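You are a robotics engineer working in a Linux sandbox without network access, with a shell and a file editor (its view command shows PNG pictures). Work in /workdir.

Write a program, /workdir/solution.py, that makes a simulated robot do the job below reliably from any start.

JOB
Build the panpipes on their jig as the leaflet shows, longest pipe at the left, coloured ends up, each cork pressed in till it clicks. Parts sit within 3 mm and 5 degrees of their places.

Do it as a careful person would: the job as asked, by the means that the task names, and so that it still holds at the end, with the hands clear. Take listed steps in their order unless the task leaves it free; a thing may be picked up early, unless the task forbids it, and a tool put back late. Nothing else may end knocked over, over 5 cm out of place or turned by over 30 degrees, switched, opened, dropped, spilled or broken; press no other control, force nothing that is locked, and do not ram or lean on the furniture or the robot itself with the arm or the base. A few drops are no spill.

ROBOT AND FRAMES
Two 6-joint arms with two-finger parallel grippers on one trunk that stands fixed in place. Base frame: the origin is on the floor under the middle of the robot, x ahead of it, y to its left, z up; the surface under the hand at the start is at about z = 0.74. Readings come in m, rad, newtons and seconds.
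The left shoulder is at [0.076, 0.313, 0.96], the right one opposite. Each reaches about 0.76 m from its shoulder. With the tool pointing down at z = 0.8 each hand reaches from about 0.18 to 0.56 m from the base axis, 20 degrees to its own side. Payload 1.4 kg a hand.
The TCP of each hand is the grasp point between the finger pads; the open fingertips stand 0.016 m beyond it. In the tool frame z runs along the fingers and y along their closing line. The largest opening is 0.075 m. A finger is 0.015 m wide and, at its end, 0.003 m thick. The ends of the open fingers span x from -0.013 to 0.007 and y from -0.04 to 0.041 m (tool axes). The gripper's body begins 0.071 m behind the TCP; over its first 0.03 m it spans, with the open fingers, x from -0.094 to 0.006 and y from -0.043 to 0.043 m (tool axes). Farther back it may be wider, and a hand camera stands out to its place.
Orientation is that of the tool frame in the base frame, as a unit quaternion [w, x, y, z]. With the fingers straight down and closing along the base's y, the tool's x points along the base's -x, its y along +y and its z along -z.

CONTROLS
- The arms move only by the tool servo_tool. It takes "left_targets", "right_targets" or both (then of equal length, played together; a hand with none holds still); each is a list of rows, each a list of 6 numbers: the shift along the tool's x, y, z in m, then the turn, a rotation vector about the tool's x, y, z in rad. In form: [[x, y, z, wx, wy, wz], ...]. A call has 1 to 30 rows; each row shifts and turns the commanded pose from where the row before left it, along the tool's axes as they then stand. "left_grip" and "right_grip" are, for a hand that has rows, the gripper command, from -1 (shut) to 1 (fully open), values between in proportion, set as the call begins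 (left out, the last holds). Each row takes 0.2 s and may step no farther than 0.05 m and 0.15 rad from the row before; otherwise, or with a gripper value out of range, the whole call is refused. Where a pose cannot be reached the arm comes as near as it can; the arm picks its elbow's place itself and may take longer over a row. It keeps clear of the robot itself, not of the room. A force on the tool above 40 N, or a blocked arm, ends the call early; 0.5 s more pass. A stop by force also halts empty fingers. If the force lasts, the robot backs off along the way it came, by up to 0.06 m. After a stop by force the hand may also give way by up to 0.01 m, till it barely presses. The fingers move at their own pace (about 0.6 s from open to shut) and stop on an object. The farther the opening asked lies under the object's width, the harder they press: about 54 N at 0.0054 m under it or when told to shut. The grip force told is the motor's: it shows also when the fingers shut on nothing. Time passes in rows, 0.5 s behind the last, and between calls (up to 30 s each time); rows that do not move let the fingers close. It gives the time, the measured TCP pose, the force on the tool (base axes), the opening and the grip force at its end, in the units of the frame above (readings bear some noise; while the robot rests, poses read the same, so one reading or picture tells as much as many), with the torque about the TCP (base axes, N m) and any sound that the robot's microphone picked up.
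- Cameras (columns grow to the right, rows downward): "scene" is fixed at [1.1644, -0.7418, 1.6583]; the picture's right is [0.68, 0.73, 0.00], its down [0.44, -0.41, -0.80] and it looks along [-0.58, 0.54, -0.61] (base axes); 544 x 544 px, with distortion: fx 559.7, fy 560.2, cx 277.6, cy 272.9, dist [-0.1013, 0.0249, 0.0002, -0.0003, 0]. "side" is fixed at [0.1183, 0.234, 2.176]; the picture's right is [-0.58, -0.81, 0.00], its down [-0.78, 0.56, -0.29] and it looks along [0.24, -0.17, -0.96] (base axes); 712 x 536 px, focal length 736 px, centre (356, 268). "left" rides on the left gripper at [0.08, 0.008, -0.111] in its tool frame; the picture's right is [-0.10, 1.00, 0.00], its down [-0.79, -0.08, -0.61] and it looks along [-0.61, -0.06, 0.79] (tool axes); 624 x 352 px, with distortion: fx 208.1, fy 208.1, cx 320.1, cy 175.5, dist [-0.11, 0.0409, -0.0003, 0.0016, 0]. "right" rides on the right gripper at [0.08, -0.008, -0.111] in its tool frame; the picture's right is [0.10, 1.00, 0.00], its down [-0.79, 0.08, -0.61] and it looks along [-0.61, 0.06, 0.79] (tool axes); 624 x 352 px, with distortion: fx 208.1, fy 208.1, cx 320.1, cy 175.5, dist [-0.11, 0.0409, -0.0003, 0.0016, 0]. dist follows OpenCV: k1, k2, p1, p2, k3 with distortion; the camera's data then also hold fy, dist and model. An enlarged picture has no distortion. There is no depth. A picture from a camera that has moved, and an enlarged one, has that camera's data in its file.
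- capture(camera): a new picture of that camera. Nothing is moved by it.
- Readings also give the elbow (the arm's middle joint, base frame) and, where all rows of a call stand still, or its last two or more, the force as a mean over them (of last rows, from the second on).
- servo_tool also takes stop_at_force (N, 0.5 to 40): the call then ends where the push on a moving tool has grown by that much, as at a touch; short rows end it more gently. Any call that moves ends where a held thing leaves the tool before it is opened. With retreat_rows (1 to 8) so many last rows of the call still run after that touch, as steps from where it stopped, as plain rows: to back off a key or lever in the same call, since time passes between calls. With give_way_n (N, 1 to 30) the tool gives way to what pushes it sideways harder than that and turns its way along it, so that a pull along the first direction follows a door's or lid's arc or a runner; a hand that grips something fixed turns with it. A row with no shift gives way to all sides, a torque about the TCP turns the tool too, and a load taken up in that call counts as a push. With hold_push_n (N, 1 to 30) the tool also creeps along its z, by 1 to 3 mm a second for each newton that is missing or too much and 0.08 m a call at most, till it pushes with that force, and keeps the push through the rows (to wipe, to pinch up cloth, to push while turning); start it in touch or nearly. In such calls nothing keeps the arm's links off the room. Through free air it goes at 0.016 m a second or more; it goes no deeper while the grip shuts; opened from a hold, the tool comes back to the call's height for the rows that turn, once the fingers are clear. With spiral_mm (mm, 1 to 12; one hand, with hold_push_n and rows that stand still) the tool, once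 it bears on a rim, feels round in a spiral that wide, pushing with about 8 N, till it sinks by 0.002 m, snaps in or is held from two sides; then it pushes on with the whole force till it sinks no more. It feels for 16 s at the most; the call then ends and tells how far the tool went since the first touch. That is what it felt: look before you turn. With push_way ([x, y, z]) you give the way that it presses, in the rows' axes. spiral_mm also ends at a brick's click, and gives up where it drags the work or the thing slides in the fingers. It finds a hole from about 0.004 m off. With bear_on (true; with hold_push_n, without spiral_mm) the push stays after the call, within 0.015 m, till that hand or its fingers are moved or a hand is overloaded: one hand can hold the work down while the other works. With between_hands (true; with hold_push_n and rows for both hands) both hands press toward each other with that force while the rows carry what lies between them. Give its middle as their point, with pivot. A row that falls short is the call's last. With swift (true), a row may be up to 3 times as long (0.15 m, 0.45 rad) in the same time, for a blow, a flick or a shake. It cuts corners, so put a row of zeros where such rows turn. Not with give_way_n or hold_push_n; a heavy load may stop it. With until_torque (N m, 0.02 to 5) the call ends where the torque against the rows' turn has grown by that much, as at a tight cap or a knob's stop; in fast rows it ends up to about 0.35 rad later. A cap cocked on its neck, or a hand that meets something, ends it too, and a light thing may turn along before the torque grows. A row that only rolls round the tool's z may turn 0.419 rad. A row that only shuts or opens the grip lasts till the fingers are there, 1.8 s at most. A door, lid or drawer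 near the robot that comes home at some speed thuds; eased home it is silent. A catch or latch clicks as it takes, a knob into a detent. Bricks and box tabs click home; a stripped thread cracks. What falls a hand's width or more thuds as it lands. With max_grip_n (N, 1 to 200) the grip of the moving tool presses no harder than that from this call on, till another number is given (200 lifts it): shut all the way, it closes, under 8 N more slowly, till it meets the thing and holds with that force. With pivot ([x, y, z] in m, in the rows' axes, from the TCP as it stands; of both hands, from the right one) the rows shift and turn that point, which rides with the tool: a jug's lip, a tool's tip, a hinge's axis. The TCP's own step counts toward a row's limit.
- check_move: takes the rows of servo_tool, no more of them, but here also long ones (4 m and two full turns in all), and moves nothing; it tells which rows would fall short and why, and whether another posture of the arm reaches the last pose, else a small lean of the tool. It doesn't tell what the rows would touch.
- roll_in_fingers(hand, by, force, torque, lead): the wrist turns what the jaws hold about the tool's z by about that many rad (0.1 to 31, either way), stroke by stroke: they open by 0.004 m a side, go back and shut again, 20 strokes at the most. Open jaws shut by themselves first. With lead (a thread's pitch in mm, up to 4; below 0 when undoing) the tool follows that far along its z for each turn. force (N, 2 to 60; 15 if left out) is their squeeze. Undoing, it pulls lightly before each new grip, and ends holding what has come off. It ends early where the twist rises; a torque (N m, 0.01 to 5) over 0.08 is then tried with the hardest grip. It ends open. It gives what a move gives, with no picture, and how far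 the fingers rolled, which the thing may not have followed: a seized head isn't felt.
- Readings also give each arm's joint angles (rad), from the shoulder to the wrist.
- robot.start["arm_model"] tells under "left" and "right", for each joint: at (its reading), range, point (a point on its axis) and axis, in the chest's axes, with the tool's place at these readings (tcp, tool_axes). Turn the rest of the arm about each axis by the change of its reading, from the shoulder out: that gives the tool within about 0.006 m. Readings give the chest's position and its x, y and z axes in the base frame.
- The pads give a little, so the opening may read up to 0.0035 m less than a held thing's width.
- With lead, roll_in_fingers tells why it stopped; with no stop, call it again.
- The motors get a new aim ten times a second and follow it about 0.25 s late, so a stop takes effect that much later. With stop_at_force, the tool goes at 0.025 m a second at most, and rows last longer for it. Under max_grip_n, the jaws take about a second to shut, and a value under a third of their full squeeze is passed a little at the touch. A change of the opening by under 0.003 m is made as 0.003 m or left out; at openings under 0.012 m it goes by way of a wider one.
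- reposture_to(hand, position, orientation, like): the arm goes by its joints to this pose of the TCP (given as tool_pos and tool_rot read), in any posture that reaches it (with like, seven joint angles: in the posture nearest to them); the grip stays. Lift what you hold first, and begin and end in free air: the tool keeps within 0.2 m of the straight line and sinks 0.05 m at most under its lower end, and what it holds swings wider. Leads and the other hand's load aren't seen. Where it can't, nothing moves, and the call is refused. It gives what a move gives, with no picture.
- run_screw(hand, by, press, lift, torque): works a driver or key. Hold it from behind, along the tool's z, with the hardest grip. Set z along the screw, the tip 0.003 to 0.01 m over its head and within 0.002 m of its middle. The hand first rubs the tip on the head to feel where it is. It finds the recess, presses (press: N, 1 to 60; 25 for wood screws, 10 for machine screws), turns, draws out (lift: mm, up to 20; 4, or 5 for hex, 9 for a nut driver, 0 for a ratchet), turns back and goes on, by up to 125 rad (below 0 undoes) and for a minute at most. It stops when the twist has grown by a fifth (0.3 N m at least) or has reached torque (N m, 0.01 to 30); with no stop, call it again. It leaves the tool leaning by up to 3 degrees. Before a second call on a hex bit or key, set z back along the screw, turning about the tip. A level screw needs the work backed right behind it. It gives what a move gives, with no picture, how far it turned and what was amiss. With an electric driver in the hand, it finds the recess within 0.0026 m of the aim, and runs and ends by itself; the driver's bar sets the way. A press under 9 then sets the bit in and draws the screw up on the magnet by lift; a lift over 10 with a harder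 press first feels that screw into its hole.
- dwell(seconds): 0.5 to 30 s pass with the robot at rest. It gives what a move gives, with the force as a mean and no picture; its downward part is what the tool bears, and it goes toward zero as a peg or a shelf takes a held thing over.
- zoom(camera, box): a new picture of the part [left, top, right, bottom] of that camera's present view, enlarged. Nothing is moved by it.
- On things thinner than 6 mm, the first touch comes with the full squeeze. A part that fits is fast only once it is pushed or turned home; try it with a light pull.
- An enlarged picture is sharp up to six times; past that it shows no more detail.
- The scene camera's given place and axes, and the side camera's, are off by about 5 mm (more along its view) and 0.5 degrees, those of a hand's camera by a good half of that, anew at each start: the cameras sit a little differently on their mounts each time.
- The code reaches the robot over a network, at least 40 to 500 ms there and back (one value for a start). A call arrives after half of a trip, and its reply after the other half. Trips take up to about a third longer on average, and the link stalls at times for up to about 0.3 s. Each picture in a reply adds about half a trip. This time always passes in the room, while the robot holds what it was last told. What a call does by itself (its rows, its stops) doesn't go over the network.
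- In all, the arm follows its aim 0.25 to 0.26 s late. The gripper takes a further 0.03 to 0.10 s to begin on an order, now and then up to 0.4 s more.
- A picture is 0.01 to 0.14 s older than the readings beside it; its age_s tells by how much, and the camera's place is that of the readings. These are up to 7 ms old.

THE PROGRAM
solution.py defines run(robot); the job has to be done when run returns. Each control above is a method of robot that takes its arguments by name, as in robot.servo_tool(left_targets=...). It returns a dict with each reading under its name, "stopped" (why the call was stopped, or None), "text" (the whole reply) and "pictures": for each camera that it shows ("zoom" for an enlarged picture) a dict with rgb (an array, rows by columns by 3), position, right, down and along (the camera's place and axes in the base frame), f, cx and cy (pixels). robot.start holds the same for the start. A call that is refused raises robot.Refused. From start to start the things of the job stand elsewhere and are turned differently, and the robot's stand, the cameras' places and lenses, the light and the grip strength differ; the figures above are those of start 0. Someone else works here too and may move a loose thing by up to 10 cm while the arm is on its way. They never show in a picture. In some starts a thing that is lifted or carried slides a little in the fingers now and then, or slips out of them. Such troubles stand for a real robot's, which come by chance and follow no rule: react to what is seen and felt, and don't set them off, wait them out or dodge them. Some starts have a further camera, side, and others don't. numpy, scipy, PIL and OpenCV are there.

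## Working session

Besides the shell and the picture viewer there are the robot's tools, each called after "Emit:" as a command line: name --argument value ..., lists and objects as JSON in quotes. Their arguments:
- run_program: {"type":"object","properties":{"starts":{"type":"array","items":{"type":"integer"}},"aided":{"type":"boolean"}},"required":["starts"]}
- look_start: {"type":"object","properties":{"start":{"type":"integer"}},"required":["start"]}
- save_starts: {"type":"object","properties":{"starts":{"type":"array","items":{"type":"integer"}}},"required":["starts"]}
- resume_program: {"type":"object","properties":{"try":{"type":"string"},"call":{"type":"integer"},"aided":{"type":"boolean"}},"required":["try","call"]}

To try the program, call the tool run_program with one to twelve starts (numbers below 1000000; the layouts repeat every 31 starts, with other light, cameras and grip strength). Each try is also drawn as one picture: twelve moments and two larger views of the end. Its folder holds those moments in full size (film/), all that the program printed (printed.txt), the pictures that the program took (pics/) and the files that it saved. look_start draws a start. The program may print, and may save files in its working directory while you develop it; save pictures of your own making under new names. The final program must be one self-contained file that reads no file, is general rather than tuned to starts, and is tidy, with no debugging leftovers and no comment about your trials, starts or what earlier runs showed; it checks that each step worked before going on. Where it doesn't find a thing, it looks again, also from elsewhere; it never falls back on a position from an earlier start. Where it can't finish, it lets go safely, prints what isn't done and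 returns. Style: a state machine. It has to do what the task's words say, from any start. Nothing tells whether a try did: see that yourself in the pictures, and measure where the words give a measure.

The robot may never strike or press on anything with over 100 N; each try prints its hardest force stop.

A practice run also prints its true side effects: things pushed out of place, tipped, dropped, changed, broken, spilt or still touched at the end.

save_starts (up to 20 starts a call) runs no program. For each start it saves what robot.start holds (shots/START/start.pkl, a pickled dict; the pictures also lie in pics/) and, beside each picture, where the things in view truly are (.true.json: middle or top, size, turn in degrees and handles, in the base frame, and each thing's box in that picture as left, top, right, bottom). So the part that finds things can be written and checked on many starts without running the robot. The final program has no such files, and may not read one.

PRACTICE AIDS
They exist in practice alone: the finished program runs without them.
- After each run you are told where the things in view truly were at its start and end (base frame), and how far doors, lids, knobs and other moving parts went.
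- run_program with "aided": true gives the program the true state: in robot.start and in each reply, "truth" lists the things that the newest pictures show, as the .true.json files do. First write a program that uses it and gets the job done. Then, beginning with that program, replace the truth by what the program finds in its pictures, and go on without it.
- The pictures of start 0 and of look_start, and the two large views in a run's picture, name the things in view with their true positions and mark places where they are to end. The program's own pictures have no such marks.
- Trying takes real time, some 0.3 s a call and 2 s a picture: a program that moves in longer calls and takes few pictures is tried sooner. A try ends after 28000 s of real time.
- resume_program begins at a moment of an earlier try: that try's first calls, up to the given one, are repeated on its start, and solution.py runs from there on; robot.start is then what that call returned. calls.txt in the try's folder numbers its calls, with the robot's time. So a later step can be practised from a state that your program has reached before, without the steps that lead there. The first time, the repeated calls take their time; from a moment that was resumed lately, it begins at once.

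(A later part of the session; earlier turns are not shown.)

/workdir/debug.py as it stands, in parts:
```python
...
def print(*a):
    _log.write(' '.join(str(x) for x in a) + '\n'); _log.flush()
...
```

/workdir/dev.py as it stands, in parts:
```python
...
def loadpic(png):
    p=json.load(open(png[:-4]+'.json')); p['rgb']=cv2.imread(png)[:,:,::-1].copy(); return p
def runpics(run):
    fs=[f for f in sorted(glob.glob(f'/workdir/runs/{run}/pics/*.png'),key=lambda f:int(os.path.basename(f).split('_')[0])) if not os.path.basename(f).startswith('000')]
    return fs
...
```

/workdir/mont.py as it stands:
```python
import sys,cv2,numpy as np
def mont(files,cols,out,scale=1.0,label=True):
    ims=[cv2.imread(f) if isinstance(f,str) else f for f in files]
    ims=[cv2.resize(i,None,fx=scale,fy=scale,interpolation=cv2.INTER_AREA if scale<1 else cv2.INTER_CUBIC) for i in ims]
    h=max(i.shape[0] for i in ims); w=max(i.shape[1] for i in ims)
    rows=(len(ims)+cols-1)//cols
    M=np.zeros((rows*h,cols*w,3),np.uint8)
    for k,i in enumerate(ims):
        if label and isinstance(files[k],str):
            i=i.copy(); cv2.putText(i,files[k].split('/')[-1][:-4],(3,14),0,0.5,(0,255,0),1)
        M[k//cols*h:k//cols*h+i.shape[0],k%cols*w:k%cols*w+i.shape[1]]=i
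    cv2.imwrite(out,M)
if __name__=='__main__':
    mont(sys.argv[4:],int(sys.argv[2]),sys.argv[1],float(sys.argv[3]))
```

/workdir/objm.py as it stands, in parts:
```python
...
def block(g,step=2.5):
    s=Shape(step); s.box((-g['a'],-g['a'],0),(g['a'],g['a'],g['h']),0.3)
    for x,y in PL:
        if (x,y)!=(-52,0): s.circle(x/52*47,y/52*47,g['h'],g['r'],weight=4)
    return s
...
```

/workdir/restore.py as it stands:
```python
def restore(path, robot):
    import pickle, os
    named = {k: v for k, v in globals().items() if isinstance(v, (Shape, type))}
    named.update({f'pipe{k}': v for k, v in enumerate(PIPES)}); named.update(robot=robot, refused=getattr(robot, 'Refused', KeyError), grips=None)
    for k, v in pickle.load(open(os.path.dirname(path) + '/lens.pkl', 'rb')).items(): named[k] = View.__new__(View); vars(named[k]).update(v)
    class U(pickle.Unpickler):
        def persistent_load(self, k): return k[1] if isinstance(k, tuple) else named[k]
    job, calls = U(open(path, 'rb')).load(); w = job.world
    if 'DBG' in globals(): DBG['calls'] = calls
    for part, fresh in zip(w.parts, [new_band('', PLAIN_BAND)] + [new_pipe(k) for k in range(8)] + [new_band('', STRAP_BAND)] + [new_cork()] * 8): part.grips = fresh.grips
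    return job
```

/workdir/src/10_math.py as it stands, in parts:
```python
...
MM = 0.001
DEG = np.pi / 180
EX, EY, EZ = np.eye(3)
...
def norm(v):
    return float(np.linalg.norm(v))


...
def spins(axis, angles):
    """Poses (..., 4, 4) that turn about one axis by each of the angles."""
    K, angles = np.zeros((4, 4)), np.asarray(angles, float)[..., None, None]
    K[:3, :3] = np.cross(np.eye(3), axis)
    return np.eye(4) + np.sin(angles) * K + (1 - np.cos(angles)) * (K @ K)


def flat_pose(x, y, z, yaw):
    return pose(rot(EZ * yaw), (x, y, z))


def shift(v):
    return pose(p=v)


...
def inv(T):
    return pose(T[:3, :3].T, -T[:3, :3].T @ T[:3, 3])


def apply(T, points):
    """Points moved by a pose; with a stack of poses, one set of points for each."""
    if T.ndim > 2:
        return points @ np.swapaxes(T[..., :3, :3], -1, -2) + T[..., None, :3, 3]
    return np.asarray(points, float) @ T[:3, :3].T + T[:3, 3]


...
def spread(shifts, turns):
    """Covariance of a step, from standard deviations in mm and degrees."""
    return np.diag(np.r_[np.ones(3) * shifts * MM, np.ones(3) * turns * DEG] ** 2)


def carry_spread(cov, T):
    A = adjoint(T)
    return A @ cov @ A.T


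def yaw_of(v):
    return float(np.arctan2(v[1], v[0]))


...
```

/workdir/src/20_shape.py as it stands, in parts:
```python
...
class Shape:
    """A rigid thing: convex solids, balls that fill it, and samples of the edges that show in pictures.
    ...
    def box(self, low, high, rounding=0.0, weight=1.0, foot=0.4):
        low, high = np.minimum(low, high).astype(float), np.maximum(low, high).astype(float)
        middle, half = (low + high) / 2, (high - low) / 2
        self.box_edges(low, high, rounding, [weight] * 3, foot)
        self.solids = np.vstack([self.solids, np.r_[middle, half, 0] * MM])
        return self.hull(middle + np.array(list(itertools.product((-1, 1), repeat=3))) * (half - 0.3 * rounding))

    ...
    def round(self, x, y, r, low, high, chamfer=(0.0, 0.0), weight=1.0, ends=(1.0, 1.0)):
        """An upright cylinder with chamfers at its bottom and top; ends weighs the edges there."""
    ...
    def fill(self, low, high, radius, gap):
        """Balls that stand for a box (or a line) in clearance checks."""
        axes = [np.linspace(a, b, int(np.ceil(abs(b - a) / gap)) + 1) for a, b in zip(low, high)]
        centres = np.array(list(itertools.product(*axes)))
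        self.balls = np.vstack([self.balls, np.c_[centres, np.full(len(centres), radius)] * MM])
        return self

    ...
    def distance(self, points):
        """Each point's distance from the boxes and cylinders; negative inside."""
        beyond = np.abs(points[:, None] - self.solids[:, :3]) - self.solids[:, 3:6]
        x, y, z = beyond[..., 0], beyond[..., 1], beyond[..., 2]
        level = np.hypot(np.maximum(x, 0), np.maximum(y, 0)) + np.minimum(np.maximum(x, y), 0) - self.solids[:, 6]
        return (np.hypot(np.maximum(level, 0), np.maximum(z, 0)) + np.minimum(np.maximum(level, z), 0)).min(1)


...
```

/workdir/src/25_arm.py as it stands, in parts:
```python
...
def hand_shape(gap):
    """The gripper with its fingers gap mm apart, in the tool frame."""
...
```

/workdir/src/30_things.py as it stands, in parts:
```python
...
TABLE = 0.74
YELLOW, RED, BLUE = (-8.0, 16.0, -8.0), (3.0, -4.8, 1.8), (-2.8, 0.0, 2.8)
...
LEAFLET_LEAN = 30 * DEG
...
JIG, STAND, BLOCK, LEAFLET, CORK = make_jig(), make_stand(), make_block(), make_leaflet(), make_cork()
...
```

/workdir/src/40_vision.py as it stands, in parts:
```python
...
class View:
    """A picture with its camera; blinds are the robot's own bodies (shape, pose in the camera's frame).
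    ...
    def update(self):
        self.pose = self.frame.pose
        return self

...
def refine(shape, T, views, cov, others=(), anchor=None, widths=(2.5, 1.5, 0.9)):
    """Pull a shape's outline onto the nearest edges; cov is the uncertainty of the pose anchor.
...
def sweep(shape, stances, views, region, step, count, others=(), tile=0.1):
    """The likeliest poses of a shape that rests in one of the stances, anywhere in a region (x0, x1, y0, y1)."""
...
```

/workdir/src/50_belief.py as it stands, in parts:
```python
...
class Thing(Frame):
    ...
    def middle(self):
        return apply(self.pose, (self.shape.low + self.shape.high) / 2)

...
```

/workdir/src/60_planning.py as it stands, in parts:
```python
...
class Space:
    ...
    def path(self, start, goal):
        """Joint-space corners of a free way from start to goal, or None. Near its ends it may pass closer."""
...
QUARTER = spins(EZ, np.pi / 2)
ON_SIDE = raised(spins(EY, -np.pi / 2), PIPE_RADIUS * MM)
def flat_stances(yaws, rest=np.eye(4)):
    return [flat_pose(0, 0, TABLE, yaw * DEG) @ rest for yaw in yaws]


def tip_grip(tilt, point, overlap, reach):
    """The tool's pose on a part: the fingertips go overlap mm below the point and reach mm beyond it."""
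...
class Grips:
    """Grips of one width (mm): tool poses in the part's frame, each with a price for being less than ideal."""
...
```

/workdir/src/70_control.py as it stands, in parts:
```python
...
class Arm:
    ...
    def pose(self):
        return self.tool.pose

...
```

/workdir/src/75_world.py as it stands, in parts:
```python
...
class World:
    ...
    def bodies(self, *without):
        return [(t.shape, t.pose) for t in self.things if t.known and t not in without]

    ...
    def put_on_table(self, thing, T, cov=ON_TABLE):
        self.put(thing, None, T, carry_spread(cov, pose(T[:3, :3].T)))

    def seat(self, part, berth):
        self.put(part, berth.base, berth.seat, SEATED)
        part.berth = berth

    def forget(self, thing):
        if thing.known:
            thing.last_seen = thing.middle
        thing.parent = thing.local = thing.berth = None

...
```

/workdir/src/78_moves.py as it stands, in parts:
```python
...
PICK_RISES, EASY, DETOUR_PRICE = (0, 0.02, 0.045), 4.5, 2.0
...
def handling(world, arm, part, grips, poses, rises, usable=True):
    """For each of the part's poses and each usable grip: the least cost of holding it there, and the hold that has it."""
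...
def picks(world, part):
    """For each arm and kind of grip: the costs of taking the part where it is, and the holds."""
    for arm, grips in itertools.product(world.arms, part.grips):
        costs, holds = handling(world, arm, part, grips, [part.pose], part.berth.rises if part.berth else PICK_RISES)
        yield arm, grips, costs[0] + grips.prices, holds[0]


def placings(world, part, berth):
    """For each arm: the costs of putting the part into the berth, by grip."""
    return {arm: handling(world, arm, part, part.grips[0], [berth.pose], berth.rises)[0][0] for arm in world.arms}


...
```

```bash
cd /workdir && export OMP_NUM_THREADS=1 && cat > scenes.py <<'E'
from dev import *
class R: pass
def survey_run(s): return f'/workdir/runs/{17 if s==0 else 18 if s<13 else 20 if s<22 else 21:03d}_start{s}'
def scene(s):
    job=restore(sorted(glob.glob(survey_run(s)+'/ck*.pkl'))[-1],R()); return job
def truth(s): return list({json.dumps(t['centre']):t for c in glob.glob(f'/workdir/shots/{s}/pics/*.true.json') for t in json.load(open(c))['things']}.values())
def desc(T): return f"h{yaw_of(np.cross(T[:3,1],EZ))/DEG:.0f}/t{np.arccos(np.clip(-T[2,2],-1,1))/DEG:.0f}"
E
cat > t.py <<'E'
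from scenes import *
for s in range(31):
    w=scene(s).world; tr=truth(s)
    d=[]
    for t in tr:
        c=np.array(t['centre']); cand=[p for p in w.parts if p.known and p.name.split()[0] in t['name'].replace('cane pipe','pipe')]
        p=min(cand,key=lambda p:norm(p.middle-c)); d.append((p.name,(p.middle-c)[:2]*1000))
    off=np.median([x[1] for x in d],0)
    odd=[f"{n}{np.round(v-off)}" for n,v in d if norm(v-off)>5.5]
    L=w.leaflet
    print(s,'corks',sum(c.known for c in w.corks),'holes',sum(c.berth is not None for c in w.corks),'off',np.round(off),'leaf',(np.round(L.pose[:2,3],2),round(yaw_of(L.pose[:3,1])/DEG-90)) if L.known else None,odd)
E
python3 t.py | sed 's/array//g'
```

```text
0 corks 8 holes 1 off [ 0. -6.] leaf (([0.75, 0.06]), 1) ['cork[-6.  2.]', 'cork[-7. -0.]', 'cork[-7. -1.]']
1 corks 8 holes 0 off [4. 6.] leaf (([ 0.71, -0.11]), 5) []
2 corks 8 holes 3 off [-0. -4.] leaf (([ 0.76, -0.03]), 9) []
3 corks 8 holes 3 off [ 4. -4.] leaf (([0.7 , 0.12]), -4) ['cork[-6.  2.]', 'cork[-7.  2.]', 'cork[-8.  0.]', 'cork[-7. -2.]']
4 corks 8 holes 1 off [-1.  8.] leaf (([ 0.68, -0.06]), 5) ['pipe 1[-5.  2.]', 'pipe 3[-7.  2.]', 'pipe 4[-6.  0.]', 'pipe 8[-7. -1.]', 'cork[ 9. -1.]', 'cork[ 37. -49.]', 'cork[13. -3.]', 'cork[10. -0.]', 'cork[14.  0.]', 'cork[10.  2.]']
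5 corks 6 holes 3 off [ 6. -7.] leaf (([ 0.75, -0.05]), 7) ['strap band[-6. -3.]', 'cork[-58. -18.]']
6 corks 8 holes 2 off [-5. 10.] leaf (([0.69, 0.05]), 1) ['plain band[-58.  39.]', 'cork[ 9. -2.]', 'cork[12. -2.]', 'cork[16. -2.]', 'cork[9. 0.]', 'cork[14.  1.]', 'cork[11.  4.]']
7 corks 8 holes 4 off [ -1. -12.] leaf (([0.78, 0.07]), -6) ['plain band[-8. -4.]', 'cork[-12.   2.]', 'cork[-13.   2.]', 'cork[-15.   1.]', 'cork[  66. -130.]', 'cork[-15.  -1.]', 'cork[-14.  -3.]']
8 corks 8 holes 2 off [-5.  3.] leaf (([0.66, 0.06]), 6) ['plain band[-9.  1.]', 'cork[  13. -118.]', 'cork[  8. -62.]', 'cork[ 7. -2.]', 'cork[7. 3.]']
9 corks 8 holes 1 off [-6.  3.] leaf (([0.7 , 0.16]), 4) ['plain band[-101.    0.]', 'cork[ 7. -2.]', 'cork[ 9. -3.]', 'cork[12.  3.]', 'cork[ 9. -1.]']
10 corks 8 holes 2 off [ 8. -1.] leaf (([ 0.71, -0.04]), -2) []
11 corks 8 holes 1 off [-4.  0.] leaf (([0.7 , 0.11]), 2) ['cork[ 7. -1.]', 'cork[6. 1.]']
12 corks 8 holes 2 off [-6. -1.] leaf (([0.72, 0.16]), -11) []
13 corks 8 holes 1 off [-5. -2.] leaf (([0.77, 0.16]), -6) ['cork[-6. -3.]']
14 corks 7 holes 3 off [  0. -11.] leaf (([0.72, 0.01]), -5) ['plain band[-2. -5.]', 'strap band[-3. -7.]', 'pipe 1[ 6. -0.]', 'pipe 3[6. 0.]', 'pipe 4[7. 2.]', 'pipe 8[6. 3.]', 'cork[-9.  1.]', 'cork[-9.  1.]', 'cork[-12.  -2.]', 'cork[-8. -0.]', 'cork[-12.  -4.]', 'cork[ -55. -162.]']
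15 corks 8 holes 1 off [-3. -6.] leaf (([ 0.7 , -0.12]), 0) []
16 corks 8 holes 3 off [ 3. -9.] leaf (([ 0.71, -0.02]), 1) ['cork[ 41. -58.]', 'cork[6. 0.]']
17 corks 8 holes 1 off [ 1. -1.] leaf None []
18 corks 8 holes 3 off [9. 6.] leaf None ['cork[ 7. -1.]', 'cork[ 6. -0.]']
19 corks 8 holes 5 off [ 1. -8.] leaf (([0.75, 0.08]), 6) ['cork[122. -35.]']
20 corks 8 holes 1 off [  1. -11.] leaf (([0.7 , 0.02]), 5) ['plain band[-2.  8.]', 'strap band[153.  88.]', 'cork[ 53. -37.]', 'cork[-14.   3.]', 'cork[-15.   4.]', 'cork[-11.   4.]', 'cork[-16.   2.]', 'cork[-11.   2.]']
21 corks 8 holes 1 off [-2. -1.] leaf (([0.73, 0.05]), 6) []
22 corks 8 holes 3 off [ 1. -3.] leaf (([ 0.76, -0.03]), -3) []
23 corks 8 holes 2 off [5. 6.] leaf (([ 0.77, -0.06]), 15) []
24 corks 8 holes 1 off [-6.  0.] leaf (([0.68, 0.09]), -2) []
25 corks 8 holes 2 off [3. 5.] leaf (([ 0.73, -0.06]), -4) []
26 corks 8 holes 3 off [ 3. -7.] leaf (([0.74, 0.12]), 8) ['strap band[-5. -4.]', 'pipe 3[ 6. -1.]', 'pipe 4[6. 1.]', 'pipe 8[6. 2.]', 'cork[-8.  0.]', 'cork[-10.   0.]', 'cork[-11.  -1.]', 'cork[-9. -2.]', 'cork[-12.  -3.]', 'cork[-9. -5.]']
27 corks 8 holes 1 off [13. -2.] leaf None ['cork[-8.  2.]', 'cork[-8. -0.]', 'cork[-6. -1.]', 'cork[-10.  -0.]']
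28 corks 8 holes 2 off [ 3. -2.] leaf (([0.77, 0.  ]), -5) ['cork[114. -47.]']
29 corks 8 holes 2 off [ 4. -6.] leaf None ['cork[ 41. -58.]', 'cork[-7.  1.]', 'cork[-8.  1.]', 'cork[-6. -0.]', 'cork[-7.  1.]']
30 corks 8 holes 5 off [12. -9.] leaf (([0.71, 0.12]), -19) ['strap band[-6. -3.]', 'cork[-11.   2.]', 'cork[-12.   3.]', 'cork[-14.   2.]', 'cork[-11.   1.]', 'cork[-16.   1.]', 'cork[-12.  -2.]']
```

```bash
cd /workdir && for s in 18_start4 18_start7 18_start8 20_start16 20_start19 21_start28 21_start29; do echo "$s: $(grep -A1 -E 'find cork|#[0-9]+ cork ' runs/0$s/log.txt | grep -v '^--' | sed -E 's/ sd\[.*//; s/\[-?[0-9.]+ -?[0-9.]+ -?[0-9.]+ -?[0-9.]+ -?[0-9.]+ -?[0-9.]+\]//; s/yaw.*//; s/ +/ /g' | tr -d '\n' | sed 's/find cork/F/g' | cut -c1-420)"; done; sed -i 's/run=glob.glob(f.\/workdir\/runs\/{sys.argv\[1\]}\*.)\[0\]//' ov.py; cat > ov.py <<'E'
import sys,cv2,numpy as np,glob,os
ims=[]
for n in sys.argv[1:]:
    if 's' in n:
        a,b=n.split('s'); run=f'/workdir/runs/{int(a):03d}_start{b}'; continue
    f=f'{run}/o{int(n):04d}.jpg'
    ims.append(cv2.imread(f) if os.path.exists(f) else np.zeros((352,624,3),np.uint8))
ims=[cv2.resize(i,(624,352)) for i in ims]
if len(ims)%2: ims.append(ims[0]*0)
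cv2.imwrite('/workdir/v/ov.png',np.vstack([np.hstack(ims[i:i+2]) for i in range(0,len(ims),2)]))
E
python3 ov.py 18s4 11 18s7 11 18s8 11 20s16 11 20s19 11 21s28 11
```

```text
18_start4:  #8 F block 0.88/367  at [ 497.2 -258.5 749. ]  #11 cork block 0.90/367  #11 cork 0.97/72  #11 cork 0.35/71 BAD  #11 F 0.95/91  at [ 551.2 -164.5 749. ]  #11 F 0.94/90  at [ 524.9 -347.4 749. ]  #11 F 0.92/94  at [ 400.3 -303.5 749. ]  #11 F 0.90/95  at [ 460. -169.4 749. ]  #11 F 0.89/81  at [ 575.4 -327.9 749. ]  #11 F 0.82/77  at [ 588.6 -264.8 749. ]  #11 F 0.89/80  at [ 575.4 -327.9 749. ] 
18_start7:  #8 F block 0.76/383  at [ 523.6 -221.3 749. ]  #11 cork block 0.79/383  #11 cork 0.96/72  #11 cork 0.97/71  #11 cork 0.94/71  #11 cork 0.94/71  #11 F 0.86/99  at [ 424.5 -212.2 749. ]  #11 F 0.85/86  at [ 624.6 -202.1 749. ]  #11 F 0.83/98  at [ 433.1 -156.2 749. ]  #11 F 0.62/17  at [ 591.8 -229.2 749. ] 
18_start8:  #8 F block 0.87/383  at [522. -33.8 749. ]  #11 cork block 0.84/383  #11 cork 0.94/72  #11 cork 0.93/67  #11 F 0.91/77  at [529. 58.2 749. ]  #11 F 0.80/60  at [607.3 -59.6 749. ]  #11 F 0.96/72  at [ 362.2 -155.1 749. ]  #11 F 0.69/93  at [ 515.1 -172.1 749. ]  #11 F 0.64/38  at [527.7 52.5 749. ]  #11 F 0.81/39  at [527.6 52.7 749. ] 
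20_start16:  #8 F block 0.83/367  at [ 543.5 -222.1 749. ]  #11 cork block 0.80/367  #11 cork 0.82/72  #11 cork 0.86/72  #11 cork 0.97/71  #11 F 0.90/92  at [ 502.1 -331.7 749. ]  #11 F 0.88/78  at [ 600.1 -294.3 749. ]  #11 F 0.85/91  at [ 404.2 -271.5 749. ]  #11 F 0.77/64  at [ 618.8 -195.2 749. ]  #11 F 0.87/78  at [ 599. -296. 749.] 
20_start19:  #8 F block 0.86/367  at [ 508.7 -193.8 749. ]  #11 cork block 0.74/367  #11 cork 0.95/72  #11 cork 0.96/72  #11 cork 0.97/71  #11 cork 0.98/71  #11 cork 0.93/72  #11 F 0.93/95  at [ 379.3 -206.8 749. ]  #11 F 0.91/100  at [508. -69.3 749. ]  #11 F 1.00/13 BAD  #14 jig 0.92/456  #14 cork block 0.95/233  #14 cork block 0.95/235  #14 cork 0.86/72  #14 cork 0.87/72  #14 cork 0.92/72  #14 cork 0.91/73  #14 cork 0.91/72  
21_start28:  #8 F block 0.86/383  at [ 537.6 -214.3 749. ]  #11 cork block 0.92/383  #11 cork 0.97/72  #11 cork 0.98/71  #11 F 0.90/98  at [ 461.7 -263.8 749. ]  #11 F 0.91/89  at [ 641.2 -185.8 749. ]  #11 F 0.89/92  at [ 636.6 -113.5 749. ]  #11 F 0.90/74  at [ 629.9 -242.8 749. ]  #11 F 0.87/91  at [ 579.1 -132.7 749. ]  #11 F 0.89/60  at [ 471.7 -262.1 749. ] 
21_start29:  #8 F block 0.87/383  at [ 488.1 -265.1 749. ]  #11 cork block 0.83/383  #11 cork 0.97/72  #11 cork 0.96/72  #11 F 0.96/97  at [ 473.8 -350.6 749. ]  #11 F 0.92/99  at [ 544.5 -346.8 749. ]  #11 F 0.91/97  at [ 401.8 -253. 749. ]  #11 F 0.86/99  at [ 575.1 -198. 749. ]  #11 F 0.76/85  at [ 574.3 -257.3 749. ]  #11 F 0.96/97  at [ 472.7 -352.2 749. ] 
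```

```bash
cd /workdir && grep -E "band|==" runs/020_start20/log.txt | sed -E 's/ sd\[.*//' | cut -c1-90 | head -30; grep -A1 "find strap" runs/020_start20/log.txt | tail -1;  grep -E "^   #.*find cork" runs/018_start5/log.txt runs/020_start14/log.txt | sed -E 's/ sd\[.*//;s/.*log.txt://' | tr -d '\n'; python3 ov.py 18s8 11 18s7 11 20s20 7 8 20s14 11 16
```

```text
== survey (call 0, 0s)
   #7 find strap band 0.66/41 
   #8 find plain band 0.14/174 BAD 
== choose (call 10, 43s)
== search (call 10, 43s)
   #28 find plain band 0.79/273 
== choose (call 28, 82s)
== count_corks (call 28, 82s)
Not finished (None): plain band is not on the jig; pipe 4 is not on the jig; pipe 3 is not
      at [469.7  30.3 748. ] yaw 179 2.6s
   #8 find cork block 0.75/367    #11 find cork 0.88/91    #11 find cork 0.85/89    #11 find cork 0.51/90 BAD    #14 find cork 0.50/92 BAD    #16 find cork 0.71/97    #16 find cork 0.96/8 BAD    #8 find cork block 0.90/383    #11 find cork 0.97/99    #11 find cork 0.94/94    #11 find cork 0.80/88    #11 find cork 0.25/24 BAD    #14 find cork 0.51/59 BAD    #16 find cork 0.84/72    #16 find cork 0.21/21 BAD 
```

View /workdir/v/ov.png

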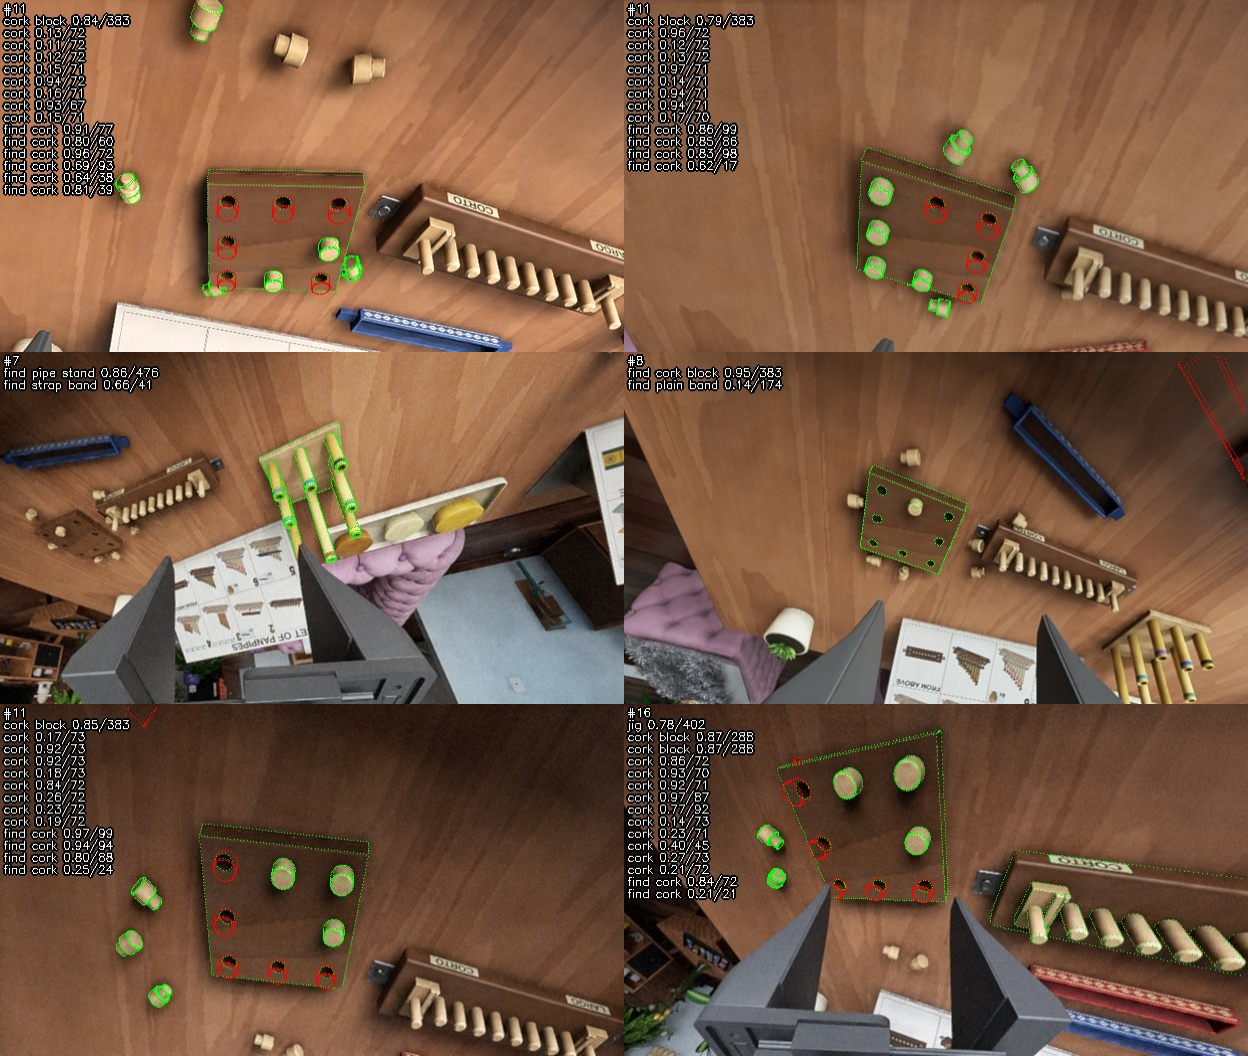

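```bash
cd /workdir && for s in 20_start17 20_start18 21_start27 21_start29 21_start30; do grep -E "leaflet" runs/0$s/log.txt | grep "#" | sed -E 's/ sd\[.*//' | tr -d '\n'; echo; done; python3 ov.py 20s17 9 10 21s27 9 10 21s30 9 10
```

```text
   #9 find leaflet 0.37/74 BAD    #10 find leaflet 0.49/137 BAD 
   #9 find leaflet 0.38/124 BAD    #10 find leaflet 0.29/140 BAD 
   #9 find leaflet 0.32/97 BAD    #10 find leaflet 0.31/121 BAD 
   #9 find leaflet 0.46/126 BAD    #10 find leaflet 0.36/89 BAD 
   #9 find leaflet 0.77/127    #10 leaflet 0.71/138 [-7.6 -1.0 2.0 0.2 -0.9 -0.4]
```

View /workdir/v/ov.png

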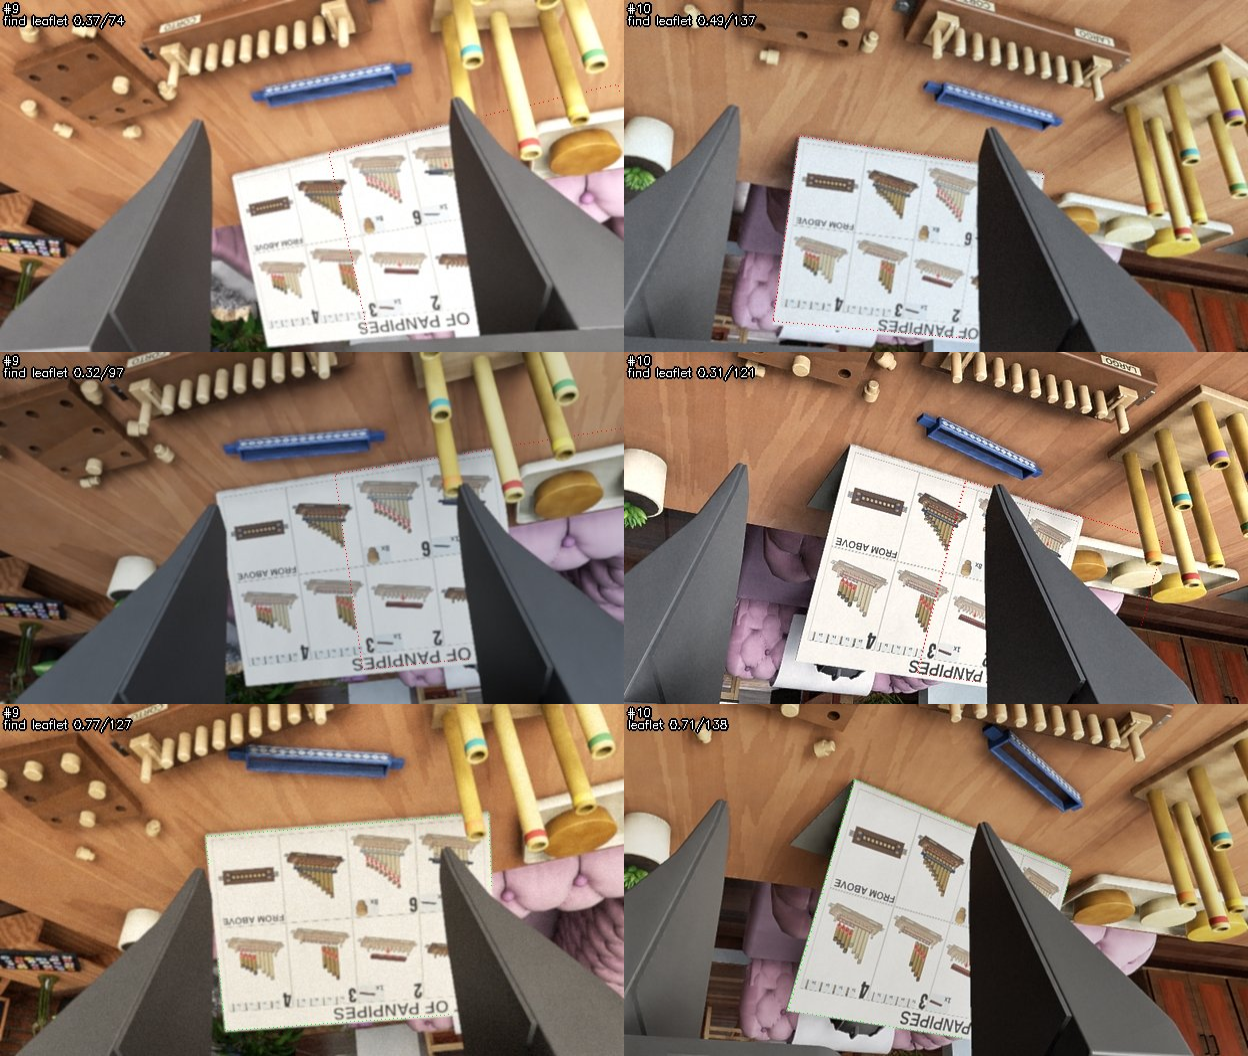

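```bash
cd /workdir && export OMP_NUM_THREADS=1 && ls runs/020_start17/pics | tr '\n' ' ' && cat > t.py <<'E'
from scenes import *
for s in (17,18,27,29,30,1,8):
    job=restore(survey_run(s)+'/ck0010.pkl',R()); w=job.world
    fs=runpics(os.path.basename(survey_run(s))); fs=[f for f in fs if 'zoom' in f]
    views=[View(loadpic(f),a.camera,[(hand_shape(a.gap),inv(a.camera.local))]).update() for f,a in zip(fs[6:8],w.arms)]
    res=[]
    others=w.bodies(w.leaflet)
    for lean in (15,20,25,30,35,40):
      for sc in (0.9,0.95,1,1.05,1.1,1.15):
        sh=Shape(6.0,BLUE).box((0,-210*sc,0),(3,210*sc,297*sc)).fill((0,-170,25),(0,170,25),5,50)
        v=views[1]
        st=flat_stances(range(-28,29,4),spins(EY,lean*DEG))
        for T in sweep(sh,st,[v],(0.62,0.84,-0.15,0.25),0.008,2,others):
            f=refine(sh,T,[v],carry_spread(spread((10,10,2),(0.5,2,3)),pose(T[:3,:3].T)),others,widths=(4,2.5,1.5,0.9))
            res.append((round(f.share,2),lean,sc,np.round(f.pose[:2,3],2),round(np.arcsin(f.pose[0,2])/DEG)))
    res.sort(key=lambda r:-r[0]); print(s,res[:3],flush=True)
E
timeout 550 python3 t.py | sed 's/array//g'
```

```text
000_left.json 000_left.png 000_right.json 000_right.png 000_scene.json 000_scene.png 000_side.json 000_side.png 004_zoom.json 004_zoom.png 005_zoom.json 005_zoom.png 006_zoom.json 006_zoom.png 007_zoom.json 007_zoom.png 008_zoom.json 008_zoom.png 009_zoom.json 009_zoom.png 011_zoom.json 011_zoom.png 012_zoom.json 012_zoom.png 013_zoom.json 013_zoom.png 17 [(0.78, 15, 1.1, ([0.81, 0.01]), 15), (0.78, 15, 1.15, ([0.81, 0.03]), 15), (0.78, 15, 1.15, ([0.81, 0.01]), 15)]
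18 [(0.71, 15, 1.05, ([0.76, 0.08]), 17), (0.71, 20, 1.05, ([0.76, 0.08]), 21), (0.68, 15, 1.05, ([0.76, 0.01]), 15)]
27 [(0.56, 25, 1.15, ([0.71, 0.17]), 29), (0.54, 15, 1, ([0.7 , 0.13]), 27), (0.54, 20, 1, ([0.7 , 0.13]), 27)]
29 [(0.99, 15, 1.05, ([ 0.74, -0.04]), 15), (0.99, 20, 1.05, ([ 0.74, -0.04]), 20), (0.99, 25, 1.05, ([ 0.74, -0.04]), 25)]
30 [(0.9, 25, 1.1, ([0.7 , 0.15]), 32), (0.8, 25, 1.1, ([0.7 , 0.15]), 30), (0.8, 25, 1.15, ([0.7 , 0.16]), 31)]
1 [(0.84, 15, 1.15, ([ 0.7 , -0.07]), 23), (0.68, 20, 1.15, ([ 0.7 , -0.07]), 24), (0.61, 20, 1, ([ 0.71, -0.11]), 28)]
8 [(0.81, 25, 1.15, ([0.66, 0.03]), 30), (0.8, 15, 1.15, ([0.66, 0.02]), 28), (0.8, 20, 1.15, ([0.66, 0.02]), 29)]
```

```bash
cd /workdir && sed -n 1,153p src/20_shape.py | grep -v '^$' | sed -n 1,95p
```

```text
# ---------------------------------------------------------------- shapes
PAINTED = 2
class Shape:
    """A rigid thing: convex solids, balls that fill it, and samples of the edges that show in pictures.
    Sizes are given in mm. An edge sample is a row of: centre, tangent, the normals of the two faces
    that meet there, rounding radius, kind (+-1 for a cylinder's outline, or PAINTED), weight.
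    tint weighs the logarithms of red, green and blue so that the thing stands out from the table by 1.
    """
    def __init__(self, step=2.5, tint=None):
        self.step, self.tint = step, tint
        self.edges = np.zeros((0, 15))
        self.planes, self.first_plane = np.zeros((0, 4)), []
        self.solids = np.zeros((0, 7))
        self.balls = np.zeros((0, 4))
        self.low, self.high = np.full(3, np.inf), np.full(3, -np.inf)
    def _add_edges(self, centres, tangents, n1, n2, radius=0.0, kind=0, weight=1.0):
        if weight > 0:
            n = len(centres)
            vectors = [np.broadcast_to(v, (n, 3)) for v in (centres * MM, tangents, n1, n2)]
            rows = np.hstack(vectors + [np.tile([radius * MM, kind, weight], (n, 1))])
            self.edges = np.vstack([self.edges, rows])
    def line(self, a, b, n1, n2, **how):
        a, b = np.asarray(a, float), np.asarray(b, float)
        n = max(1, int(norm(b - a) / self.step + 0.37))
        self._add_edges(a + np.outer((np.arange(n) + 0.5) / n, b - a), unit(b - a), n1, n2, **how)
    def print_on(self, corners, normal, weight=1.0):
        """A convex patch of another colour on a face."""
        corners = np.asarray(corners, float)
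        for a, b in zip(corners, np.roll(corners, -1, 0)):
            inward = unit(np.cross(normal, b - a))
            inward *= np.sign(inward @ (corners.mean(0) - a))
            self.line(a, b, normal, inward, kind=PAINTED, weight=weight)
    def hull(self, corners):
        corners = np.asarray(corners, float) * MM
        planes = ConvexHull(corners).equations
        planes = planes[np.unique(planes.round(5), axis=0, return_index=True)[1]]
        self.first_plane.append(len(self.planes))
        self.planes = np.vstack([self.planes, planes])
        self.low, self.high = np.minimum(self.low, corners.min(0)), np.maximum(self.high, corners.max(0))
        return self
    def box_edges(self, low, high, rounding, weight=(1, 1, 1), foot=0.4, hollow=False):
        """The edges of an upright box, or of the hollow of a sleeve; weight is by the edges' direction.
        The bottom edges, which lie in shade, count by the factor foot.
        """
        middle, half = (low + high) / 2, (high - low) / 2
        flip = np.array([-1, -1, 1]) if hollow else np.ones(3)
        inner = half - rounding * flip
        for k, s, t in itertools.product(range(2 if hollow else 3), (-1, 1), (-1, 1)):
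            along, n1, n2 = np.eye(3)[k], s * np.eye(3)[k - 1], t * np.eye(3)[k - 2]
            centre = middle + (n1 + n2) * inner
            self.line(centre - along * (half - rounding), centre + along * (half - rounding), n1 * flip, n2 * flip,
                      radius=rounding, weight=weight[k] * (foot if min(n1[2], n2[2]) < 0 else 1))
    def box(self, low, high, rounding=0.0, weight=1.0, foot=0.4):
        low, high = np.minimum(low, high).astype(float), np.maximum(low, high).astype(float)
        middle, half = (low + high) / 2, (high - low) / 2
        self.box_edges(low, high, rounding, [weight] * 3, foot)
        self.solids = np.vstack([self.solids, np.r_[middle, half, 0] * MM])
        return self.hull(middle + np.array(list(itertools.product((-1, 1), repeat=3))) * (half - 0.3 * rounding))
    def circle(self, x, y, z, r, n1=(0, 1), n2=(0, 1), weight=1.0):
        """A level circle; the faces' normals are given as (outward, upward)."""
        n = max(8, int(2 * np.pi * r / self.step + 0.37))
        turn = (np.arange(n) + 0.5) * 2 * np.pi / n
        out = np.c_[np.cos(turn), np.sin(turn), np.zeros(n)]
        self._add_edges(np.array([x, y, z]) + r * out, np.cross(EZ, out),
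                        out * n1[0] + EZ * n1[1], out * n2[0] + EZ * n2[1], weight=weight)
    def round(self, x, y, r, low, high, chamfer=(0.0, 0.0), weight=1.0, ends=(1.0, 1.0)):
        """An upright cylinder with chamfers at its bottom and top; ends weighs the edges there."""
        for side in (-1, 1):
            self.line((x, y, low + chamfer[0]), (x, y, high - chamfer[1]), EZ, EZ, radius=r, kind=side, weight=weight)
        rings = []
        for z, c, up, w in zip((low, high), chamfer, (-1, 1), ends):
            slope = unit([1, up]) if c else (0, up)
            self.circle(x, y, z - up * c, r, (1, 0), slope, weight * w)
            if c:
                self.circle(x, y, z, r - c, slope, (0, up), weight * w)
            rings.append((z - up * c / 2, r - 0.1))
        self.solids = np.vstack([self.solids, np.array([x, y, (low + high) / 2, 0, 0, (high - low) / 2, r]) * MM])
        turn = np.arange(16) * np.pi / 8
        return self.hull([(x + q * np.cos(a), y + q * np.sin(a), z) for z, q in rings for a in turn])
    def fill(self, low, high, radius, gap):
        """Balls that stand for a box (or a line) in clearance checks."""
        axes = [np.linspace(a, b, int(np.ceil(abs(b - a) / gap)) + 1) for a, b in zip(low, high)]
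        centres = np.array(list(itertools.product(*axes)))
        self.balls = np.vstack([self.balls, np.c_[centres, np.full(len(centres), radius)] * MM])
        return self
    def corners(self):
        return np.array(list(itertools.product(*zip(self.low, self.high))))
    def outline(self, eye):
        """Edge points, tangents, outward directions (zero at creases), weights and which of them can show."""
        e = self.edges
        centre, tangent, n1, n2 = e[:, 0:3], e[:, 3:6], e[:, 6:9], e[:, 9:12]
        radius, kind, weight = e[:, 12:13], e[:, 13:14], e[:, 14]
        view = unit(eye - centre)
        facing = (n1 * view).sum(1)
        front1, front2 = facing > 0, (n2 * view).sum(1) > 0
```

```bash
cd /workdir && export OMP_NUM_THREADS=1 && cat >> scenes.py <<'E'
def fixed_scene(s):
    """survey scene, with wrong finds put right from the truth"""
    job=scene(s); w=job.world; tr=truth(s)
    if s==20: w.put_on_table(w.strap,flat_pose(0.322,-0.055,0.748,(-107+90)*DEG))
    if not w.leaflet.known: w.put_on_table(w.leaflet,flat_pose({17:.80,18:.75,27:.70,29:.73}[s],0.08,TABLE,0)@spins(EY,LEAFLET_LEAN))
    for k,c in enumerate(w.corks):
        if c.known and any(d.known and norm(d.middle-c.middle)<0.017 for d in w.corks[:k]) or c.known and c.berth is None and BLOCK.distance(apply(inv(w.block.pose),c.middle[None]))[0]<0.006: w.forget(c)
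    for t in tr:
        if 'cork' in t['name'] and t['tilt']>45 and min(norm(c.middle-t['centre']) for c in w.corks if c.known)>0.028:
            free=[c for c in w.corks if not c.known]
            if free: w.put_on_table(free[0],flat_pose(*t['centre'][:2],TABLE,t['yaw']*DEG)@ON_SIDE)
    return job
E
cat > t.py <<'E'
from scenes import *
def about(p,axis,a): return shift(np.array(p)*MM)@spins(axis,a*DEG)@shift(-np.array(p)*MM)
AL=(-73,-62,-45,-22,0,22,45,62,73); TI=(-45,-30,-15,0,15,25,35,45,55,65)
fam={}
fam['A']=Grips(27,[(QUARTER@tip_grip(t,(a,0,0),5,6),0) for a in AL for t in TI])
fam['L']=Grips(29,[(about((0,0,0),EY,l)@QUARTER@tip_grip(t,(a,0,0),2,6),0) for a in AL for t in TI for l in (-12,12)])
for l in (0,20,35):
    fam[f'S{l}']=Grips(3+l/7,[(about((e*12,0,4.5),EY,e*l)@shift((e*12*MM,0,0))@QUARTER@tip_grip(t,(a,0,0),-1.5,6),0) for a in (-68,-45,0,45,68) for t in TI for e in (-1,1)])
fam['E']=Grips(3,[(shift((0,e*85.5*MM,0))@tip_grip(t,(0,0,0),-1.2,r),0) for e in (-1,1) for t,r in ((-20,6.5),(0,6),(20,6.5),(35,7.5),(45,8),(55,8.2),(65,8.2))])
fam['EL']=Grips(4,[(about((0,e*85.5,4.5),EX,l)@shift((0,e*85.5*MM,0))@tip_grip(t,(0,0,0),-1.8,r),0) for e in (-1,1) for l in (-12,12) for t,r in ((20,6.5),(35,7.5),(45,8),(55,8.2),(65,8.2))])
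def f(w,part):
    return ' '.join(f"{n}:{min(handling(w,a,part,g,[part.pose],PICK_RISES)[0].min() for a in w.arms):.1f}".replace('inf','-') for n,g in fam.items())
def direct(w,part):
    ends=placings(w,part,w.homes[part]); return min((c+ends[a]).min() for a,g,c,h in picks(w,part) if g is part.grips[0])
for s in range(31):
    w=fixed_scene(s).world
    pos=lambda p:f"({p.middle[0]:.2f},{p.middle[1]:.2f},{(yaw_of(p.pose[:3,1])/DEG)%180:.0f})"
    if direct(w,w.plain)>2: print(s,'PLAIN',pos(w.plain),f(w,w.plain))
    w.seat(w.plain,w.homes[w.plain]); early=f(w,w.strap)
    for p in w.pipes: w.seat(p,w.homes[p])
    d=direct(w,w.strap)
    if d>2: print(s,pos(w.strap),early,'| late',f'{d:.1f}',f(w,w.strap))
E
python3 t.py
```

```text
0 (0.60,0.10,48) A:1.2 L:0.5 S0:0.0 S20:0.0 S35:0.0 E:0.0 EL:0.0 | late 2.5 A:1.2 L:0.5 S0:0.0 S20:0.0 S35:0.0 E:0.0 EL:0.0
1 (0.60,0.04,93) A:- L:0.5 S0:- S20:0.0 S35:0.0 E:0.2 EL:0.0 | late inf A:0.1 L:0.5 S0:0.2 S20:0.0 S35:0.0 E:0.2 EL:0.0
2 (0.67,0.12,100) A:- L:- S0:- S20:0.0 S35:0.0 E:- EL:- | late inf A:- L:0.7 S0:- S20:0.0 S35:0.0 E:0.0 EL:0.0
5 (0.67,-0.04,97) A:- L:- S0:- S20:0.0 S35:0.0 E:0.0 EL:0.0 | late inf A:- L:- S0:- S20:0.0 S35:0.0 E:0.0 EL:0.0
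6 (0.57,0.14,90) A:0.0 L:0.5 S0:0.0 S20:0.0 S35:0.0 E:0.0 EL:0.0 | late inf A:0.0 L:0.5 S0:0.0 S20:0.0 S35:- E:- EL:0.0
7 PLAIN (0.66,-0.03,122) A:0.1 L:0.5 S0:0.0 S20:0.0 S35:0.0 E:- EL:0.2
7 (0.68,0.19,116) A:0.1 L:0.5 S0:0.0 S20:0.0 S35:0.0 E:- EL:- | late 2.1 A:0.1 L:0.5 S0:0.0 S20:0.0 S35:0.0 E:0.0 EL:0.0
8 PLAIN (0.66,0.41,81) A:- L:0.6 S0:- S20:0.0 S35:0.0 E:0.0 EL:0.0
8 (0.59,0.19,96) A:0.0 L:0.5 S0:0.0 S20:0.0 S35:0.0 E:0.0 EL:0.0 | late 2.3 A:0.0 L:0.5 S0:0.0 S20:0.0 S35:0.0 E:- EL:-
9 (0.59,0.26,88) A:1.7 L:0.5 S0:0.0 S20:0.0 S35:- E:0.0 EL:0.0 | late inf A:1.7 L:0.6 S0:0.0 S20:0.0 S35:0.2 E:0.0 EL:0.0
10 (0.61,0.10,80) A:- L:0.5 S0:0.4 S20:0.0 S35:0.0 E:- EL:0.9 | late inf A:- L:0.5 S0:0.4 S20:0.0 S35:0.0 E:0.0 EL:0.0
11 (0.59,0.16,71) A:2.4 L:0.5 S0:0.0 S20:0.0 S35:0.0 E:0.0 EL:0.0 | late 3.8 A:2.4 L:0.5 S0:0.0 S20:0.0 S35:0.0 E:0.0 EL:0.0
12 (0.60,0.07,87) A:- L:0.5 S0:- S20:0.0 S35:0.0 E:0.4 EL:0.0 | late inf A:- L:0.5 S0:- S20:0.0 S35:0.0 E:2.0 EL:0.0
13 (0.64,0.08,65) A:2.6 L:0.6 S0:0.0 S20:0.0 S35:0.0 E:0.0 EL:0.0 | late 4.3 A:2.6 L:0.6 S0:0.0 S20:0.0 S35:0.0 E:- EL:0.0
14 (0.63,0.13,91) A:- L:0.5 S0:- S20:0.0 S35:0.0 E:0.0 EL:0.0 | late inf A:- L:0.5 S0:- S20:0.0 S35:0.0 E:0.0 EL:0.0
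15 (0.63,-0.23,92) A:- L:0.6 S0:- S20:0.0 S35:0.0 E:0.0 EL:0.0 | late inf A:- L:0.6 S0:- S20:0.0 S35:0.0 E:0.0 EL:0.0
16 (0.60,0.02,108) A:0.0 L:0.5 S0:0.0 S20:0.0 S35:0.0 E:0.0 EL:0.0 | late inf A:0.0 L:0.5 S0:0.0 S20:0.0 S35:0.0 E:0.0 EL:0.0
17 (0.63,0.12,87) A:- L:1.6 S0:- S20:0.0 S35:0.0 E:0.0 EL:1.6 | late inf A:- L:1.6 S0:- S20:0.0 S35:0.0 E:0.0 EL:0.0
18 PLAIN (0.69,0.05,76) A:- L:- S0:- S20:0.1 S35:0.0 E:0.0 EL:0.0
18 (0.59,-0.00,105) A:0.0 L:0.5 S0:0.0 S20:0.0 S35:0.0 E:0.0 EL:0.0 | late inf A:0.0 L:0.5 S0:0.0 S20:0.0 S35:0.0 E:0.0 EL:0.0
19 (0.65,-0.02,72) A:- L:0.5 S0:0.1 S20:0.0 S35:0.0 E:0.0 EL:0.0 | late inf A:- L:0.5 S0:0.1 S20:0.0 S35:0.0 E:0.0 EL:0.0
23 PLAIN (0.70,0.36,64) A:- L:- S0:- S20:0.4 S35:0.0 E:- EL:-
23 (0.60,0.05,89) A:- L:0.5 S0:0.4 S20:0.0 S35:- E:0.0 EL:0.0 | late inf A:- L:1.0 S0:0.4 S20:- S35:- E:0.9 EL:0.0
24 (0.61,0.05,81) A:1.1 L:0.5 S0:0.0 S20:0.0 S35:0.0 E:0.0 EL:0.0 | late 2.3 A:1.1 L:0.5 S0:0.0 S20:0.0 S35:0.0 E:1.1 EL:0.0
25 (0.65,-0.02,101) A:- L:0.5 S0:- S20:0.0 S35:0.0 E:0.0 EL:0.0 | late inf A:- L:0.5 S0:- S20:0.0 S35:0.0 E:0.0 EL:0.0
27 (0.62,0.10,76) A:- L:0.5 S0:0.5 S20:0.0 S35:0.0 E:0.0 EL:0.0 | late inf A:- L:0.5 S0:0.5 S20:0.0 S35:0.0 E:0.0 EL:0.0
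28 (0.68,0.15,63) A:- L:- S0:- S20:0.0 S35:0.0 E:0.0 EL:0.0 | late inf A:- L:- S0:- S20:0.1 S35:0.0 E:0.0 EL:0.0
30 (0.57,0.13,60) A:0.3 L:0.5 S0:0.0 S20:0.0 S35:0.0 E:0.0 EL:0.0 | late inf A:0.3 L:0.5 S0:0.0 S20:0.0 S35:0.3 E:0.0 EL:0.0
```

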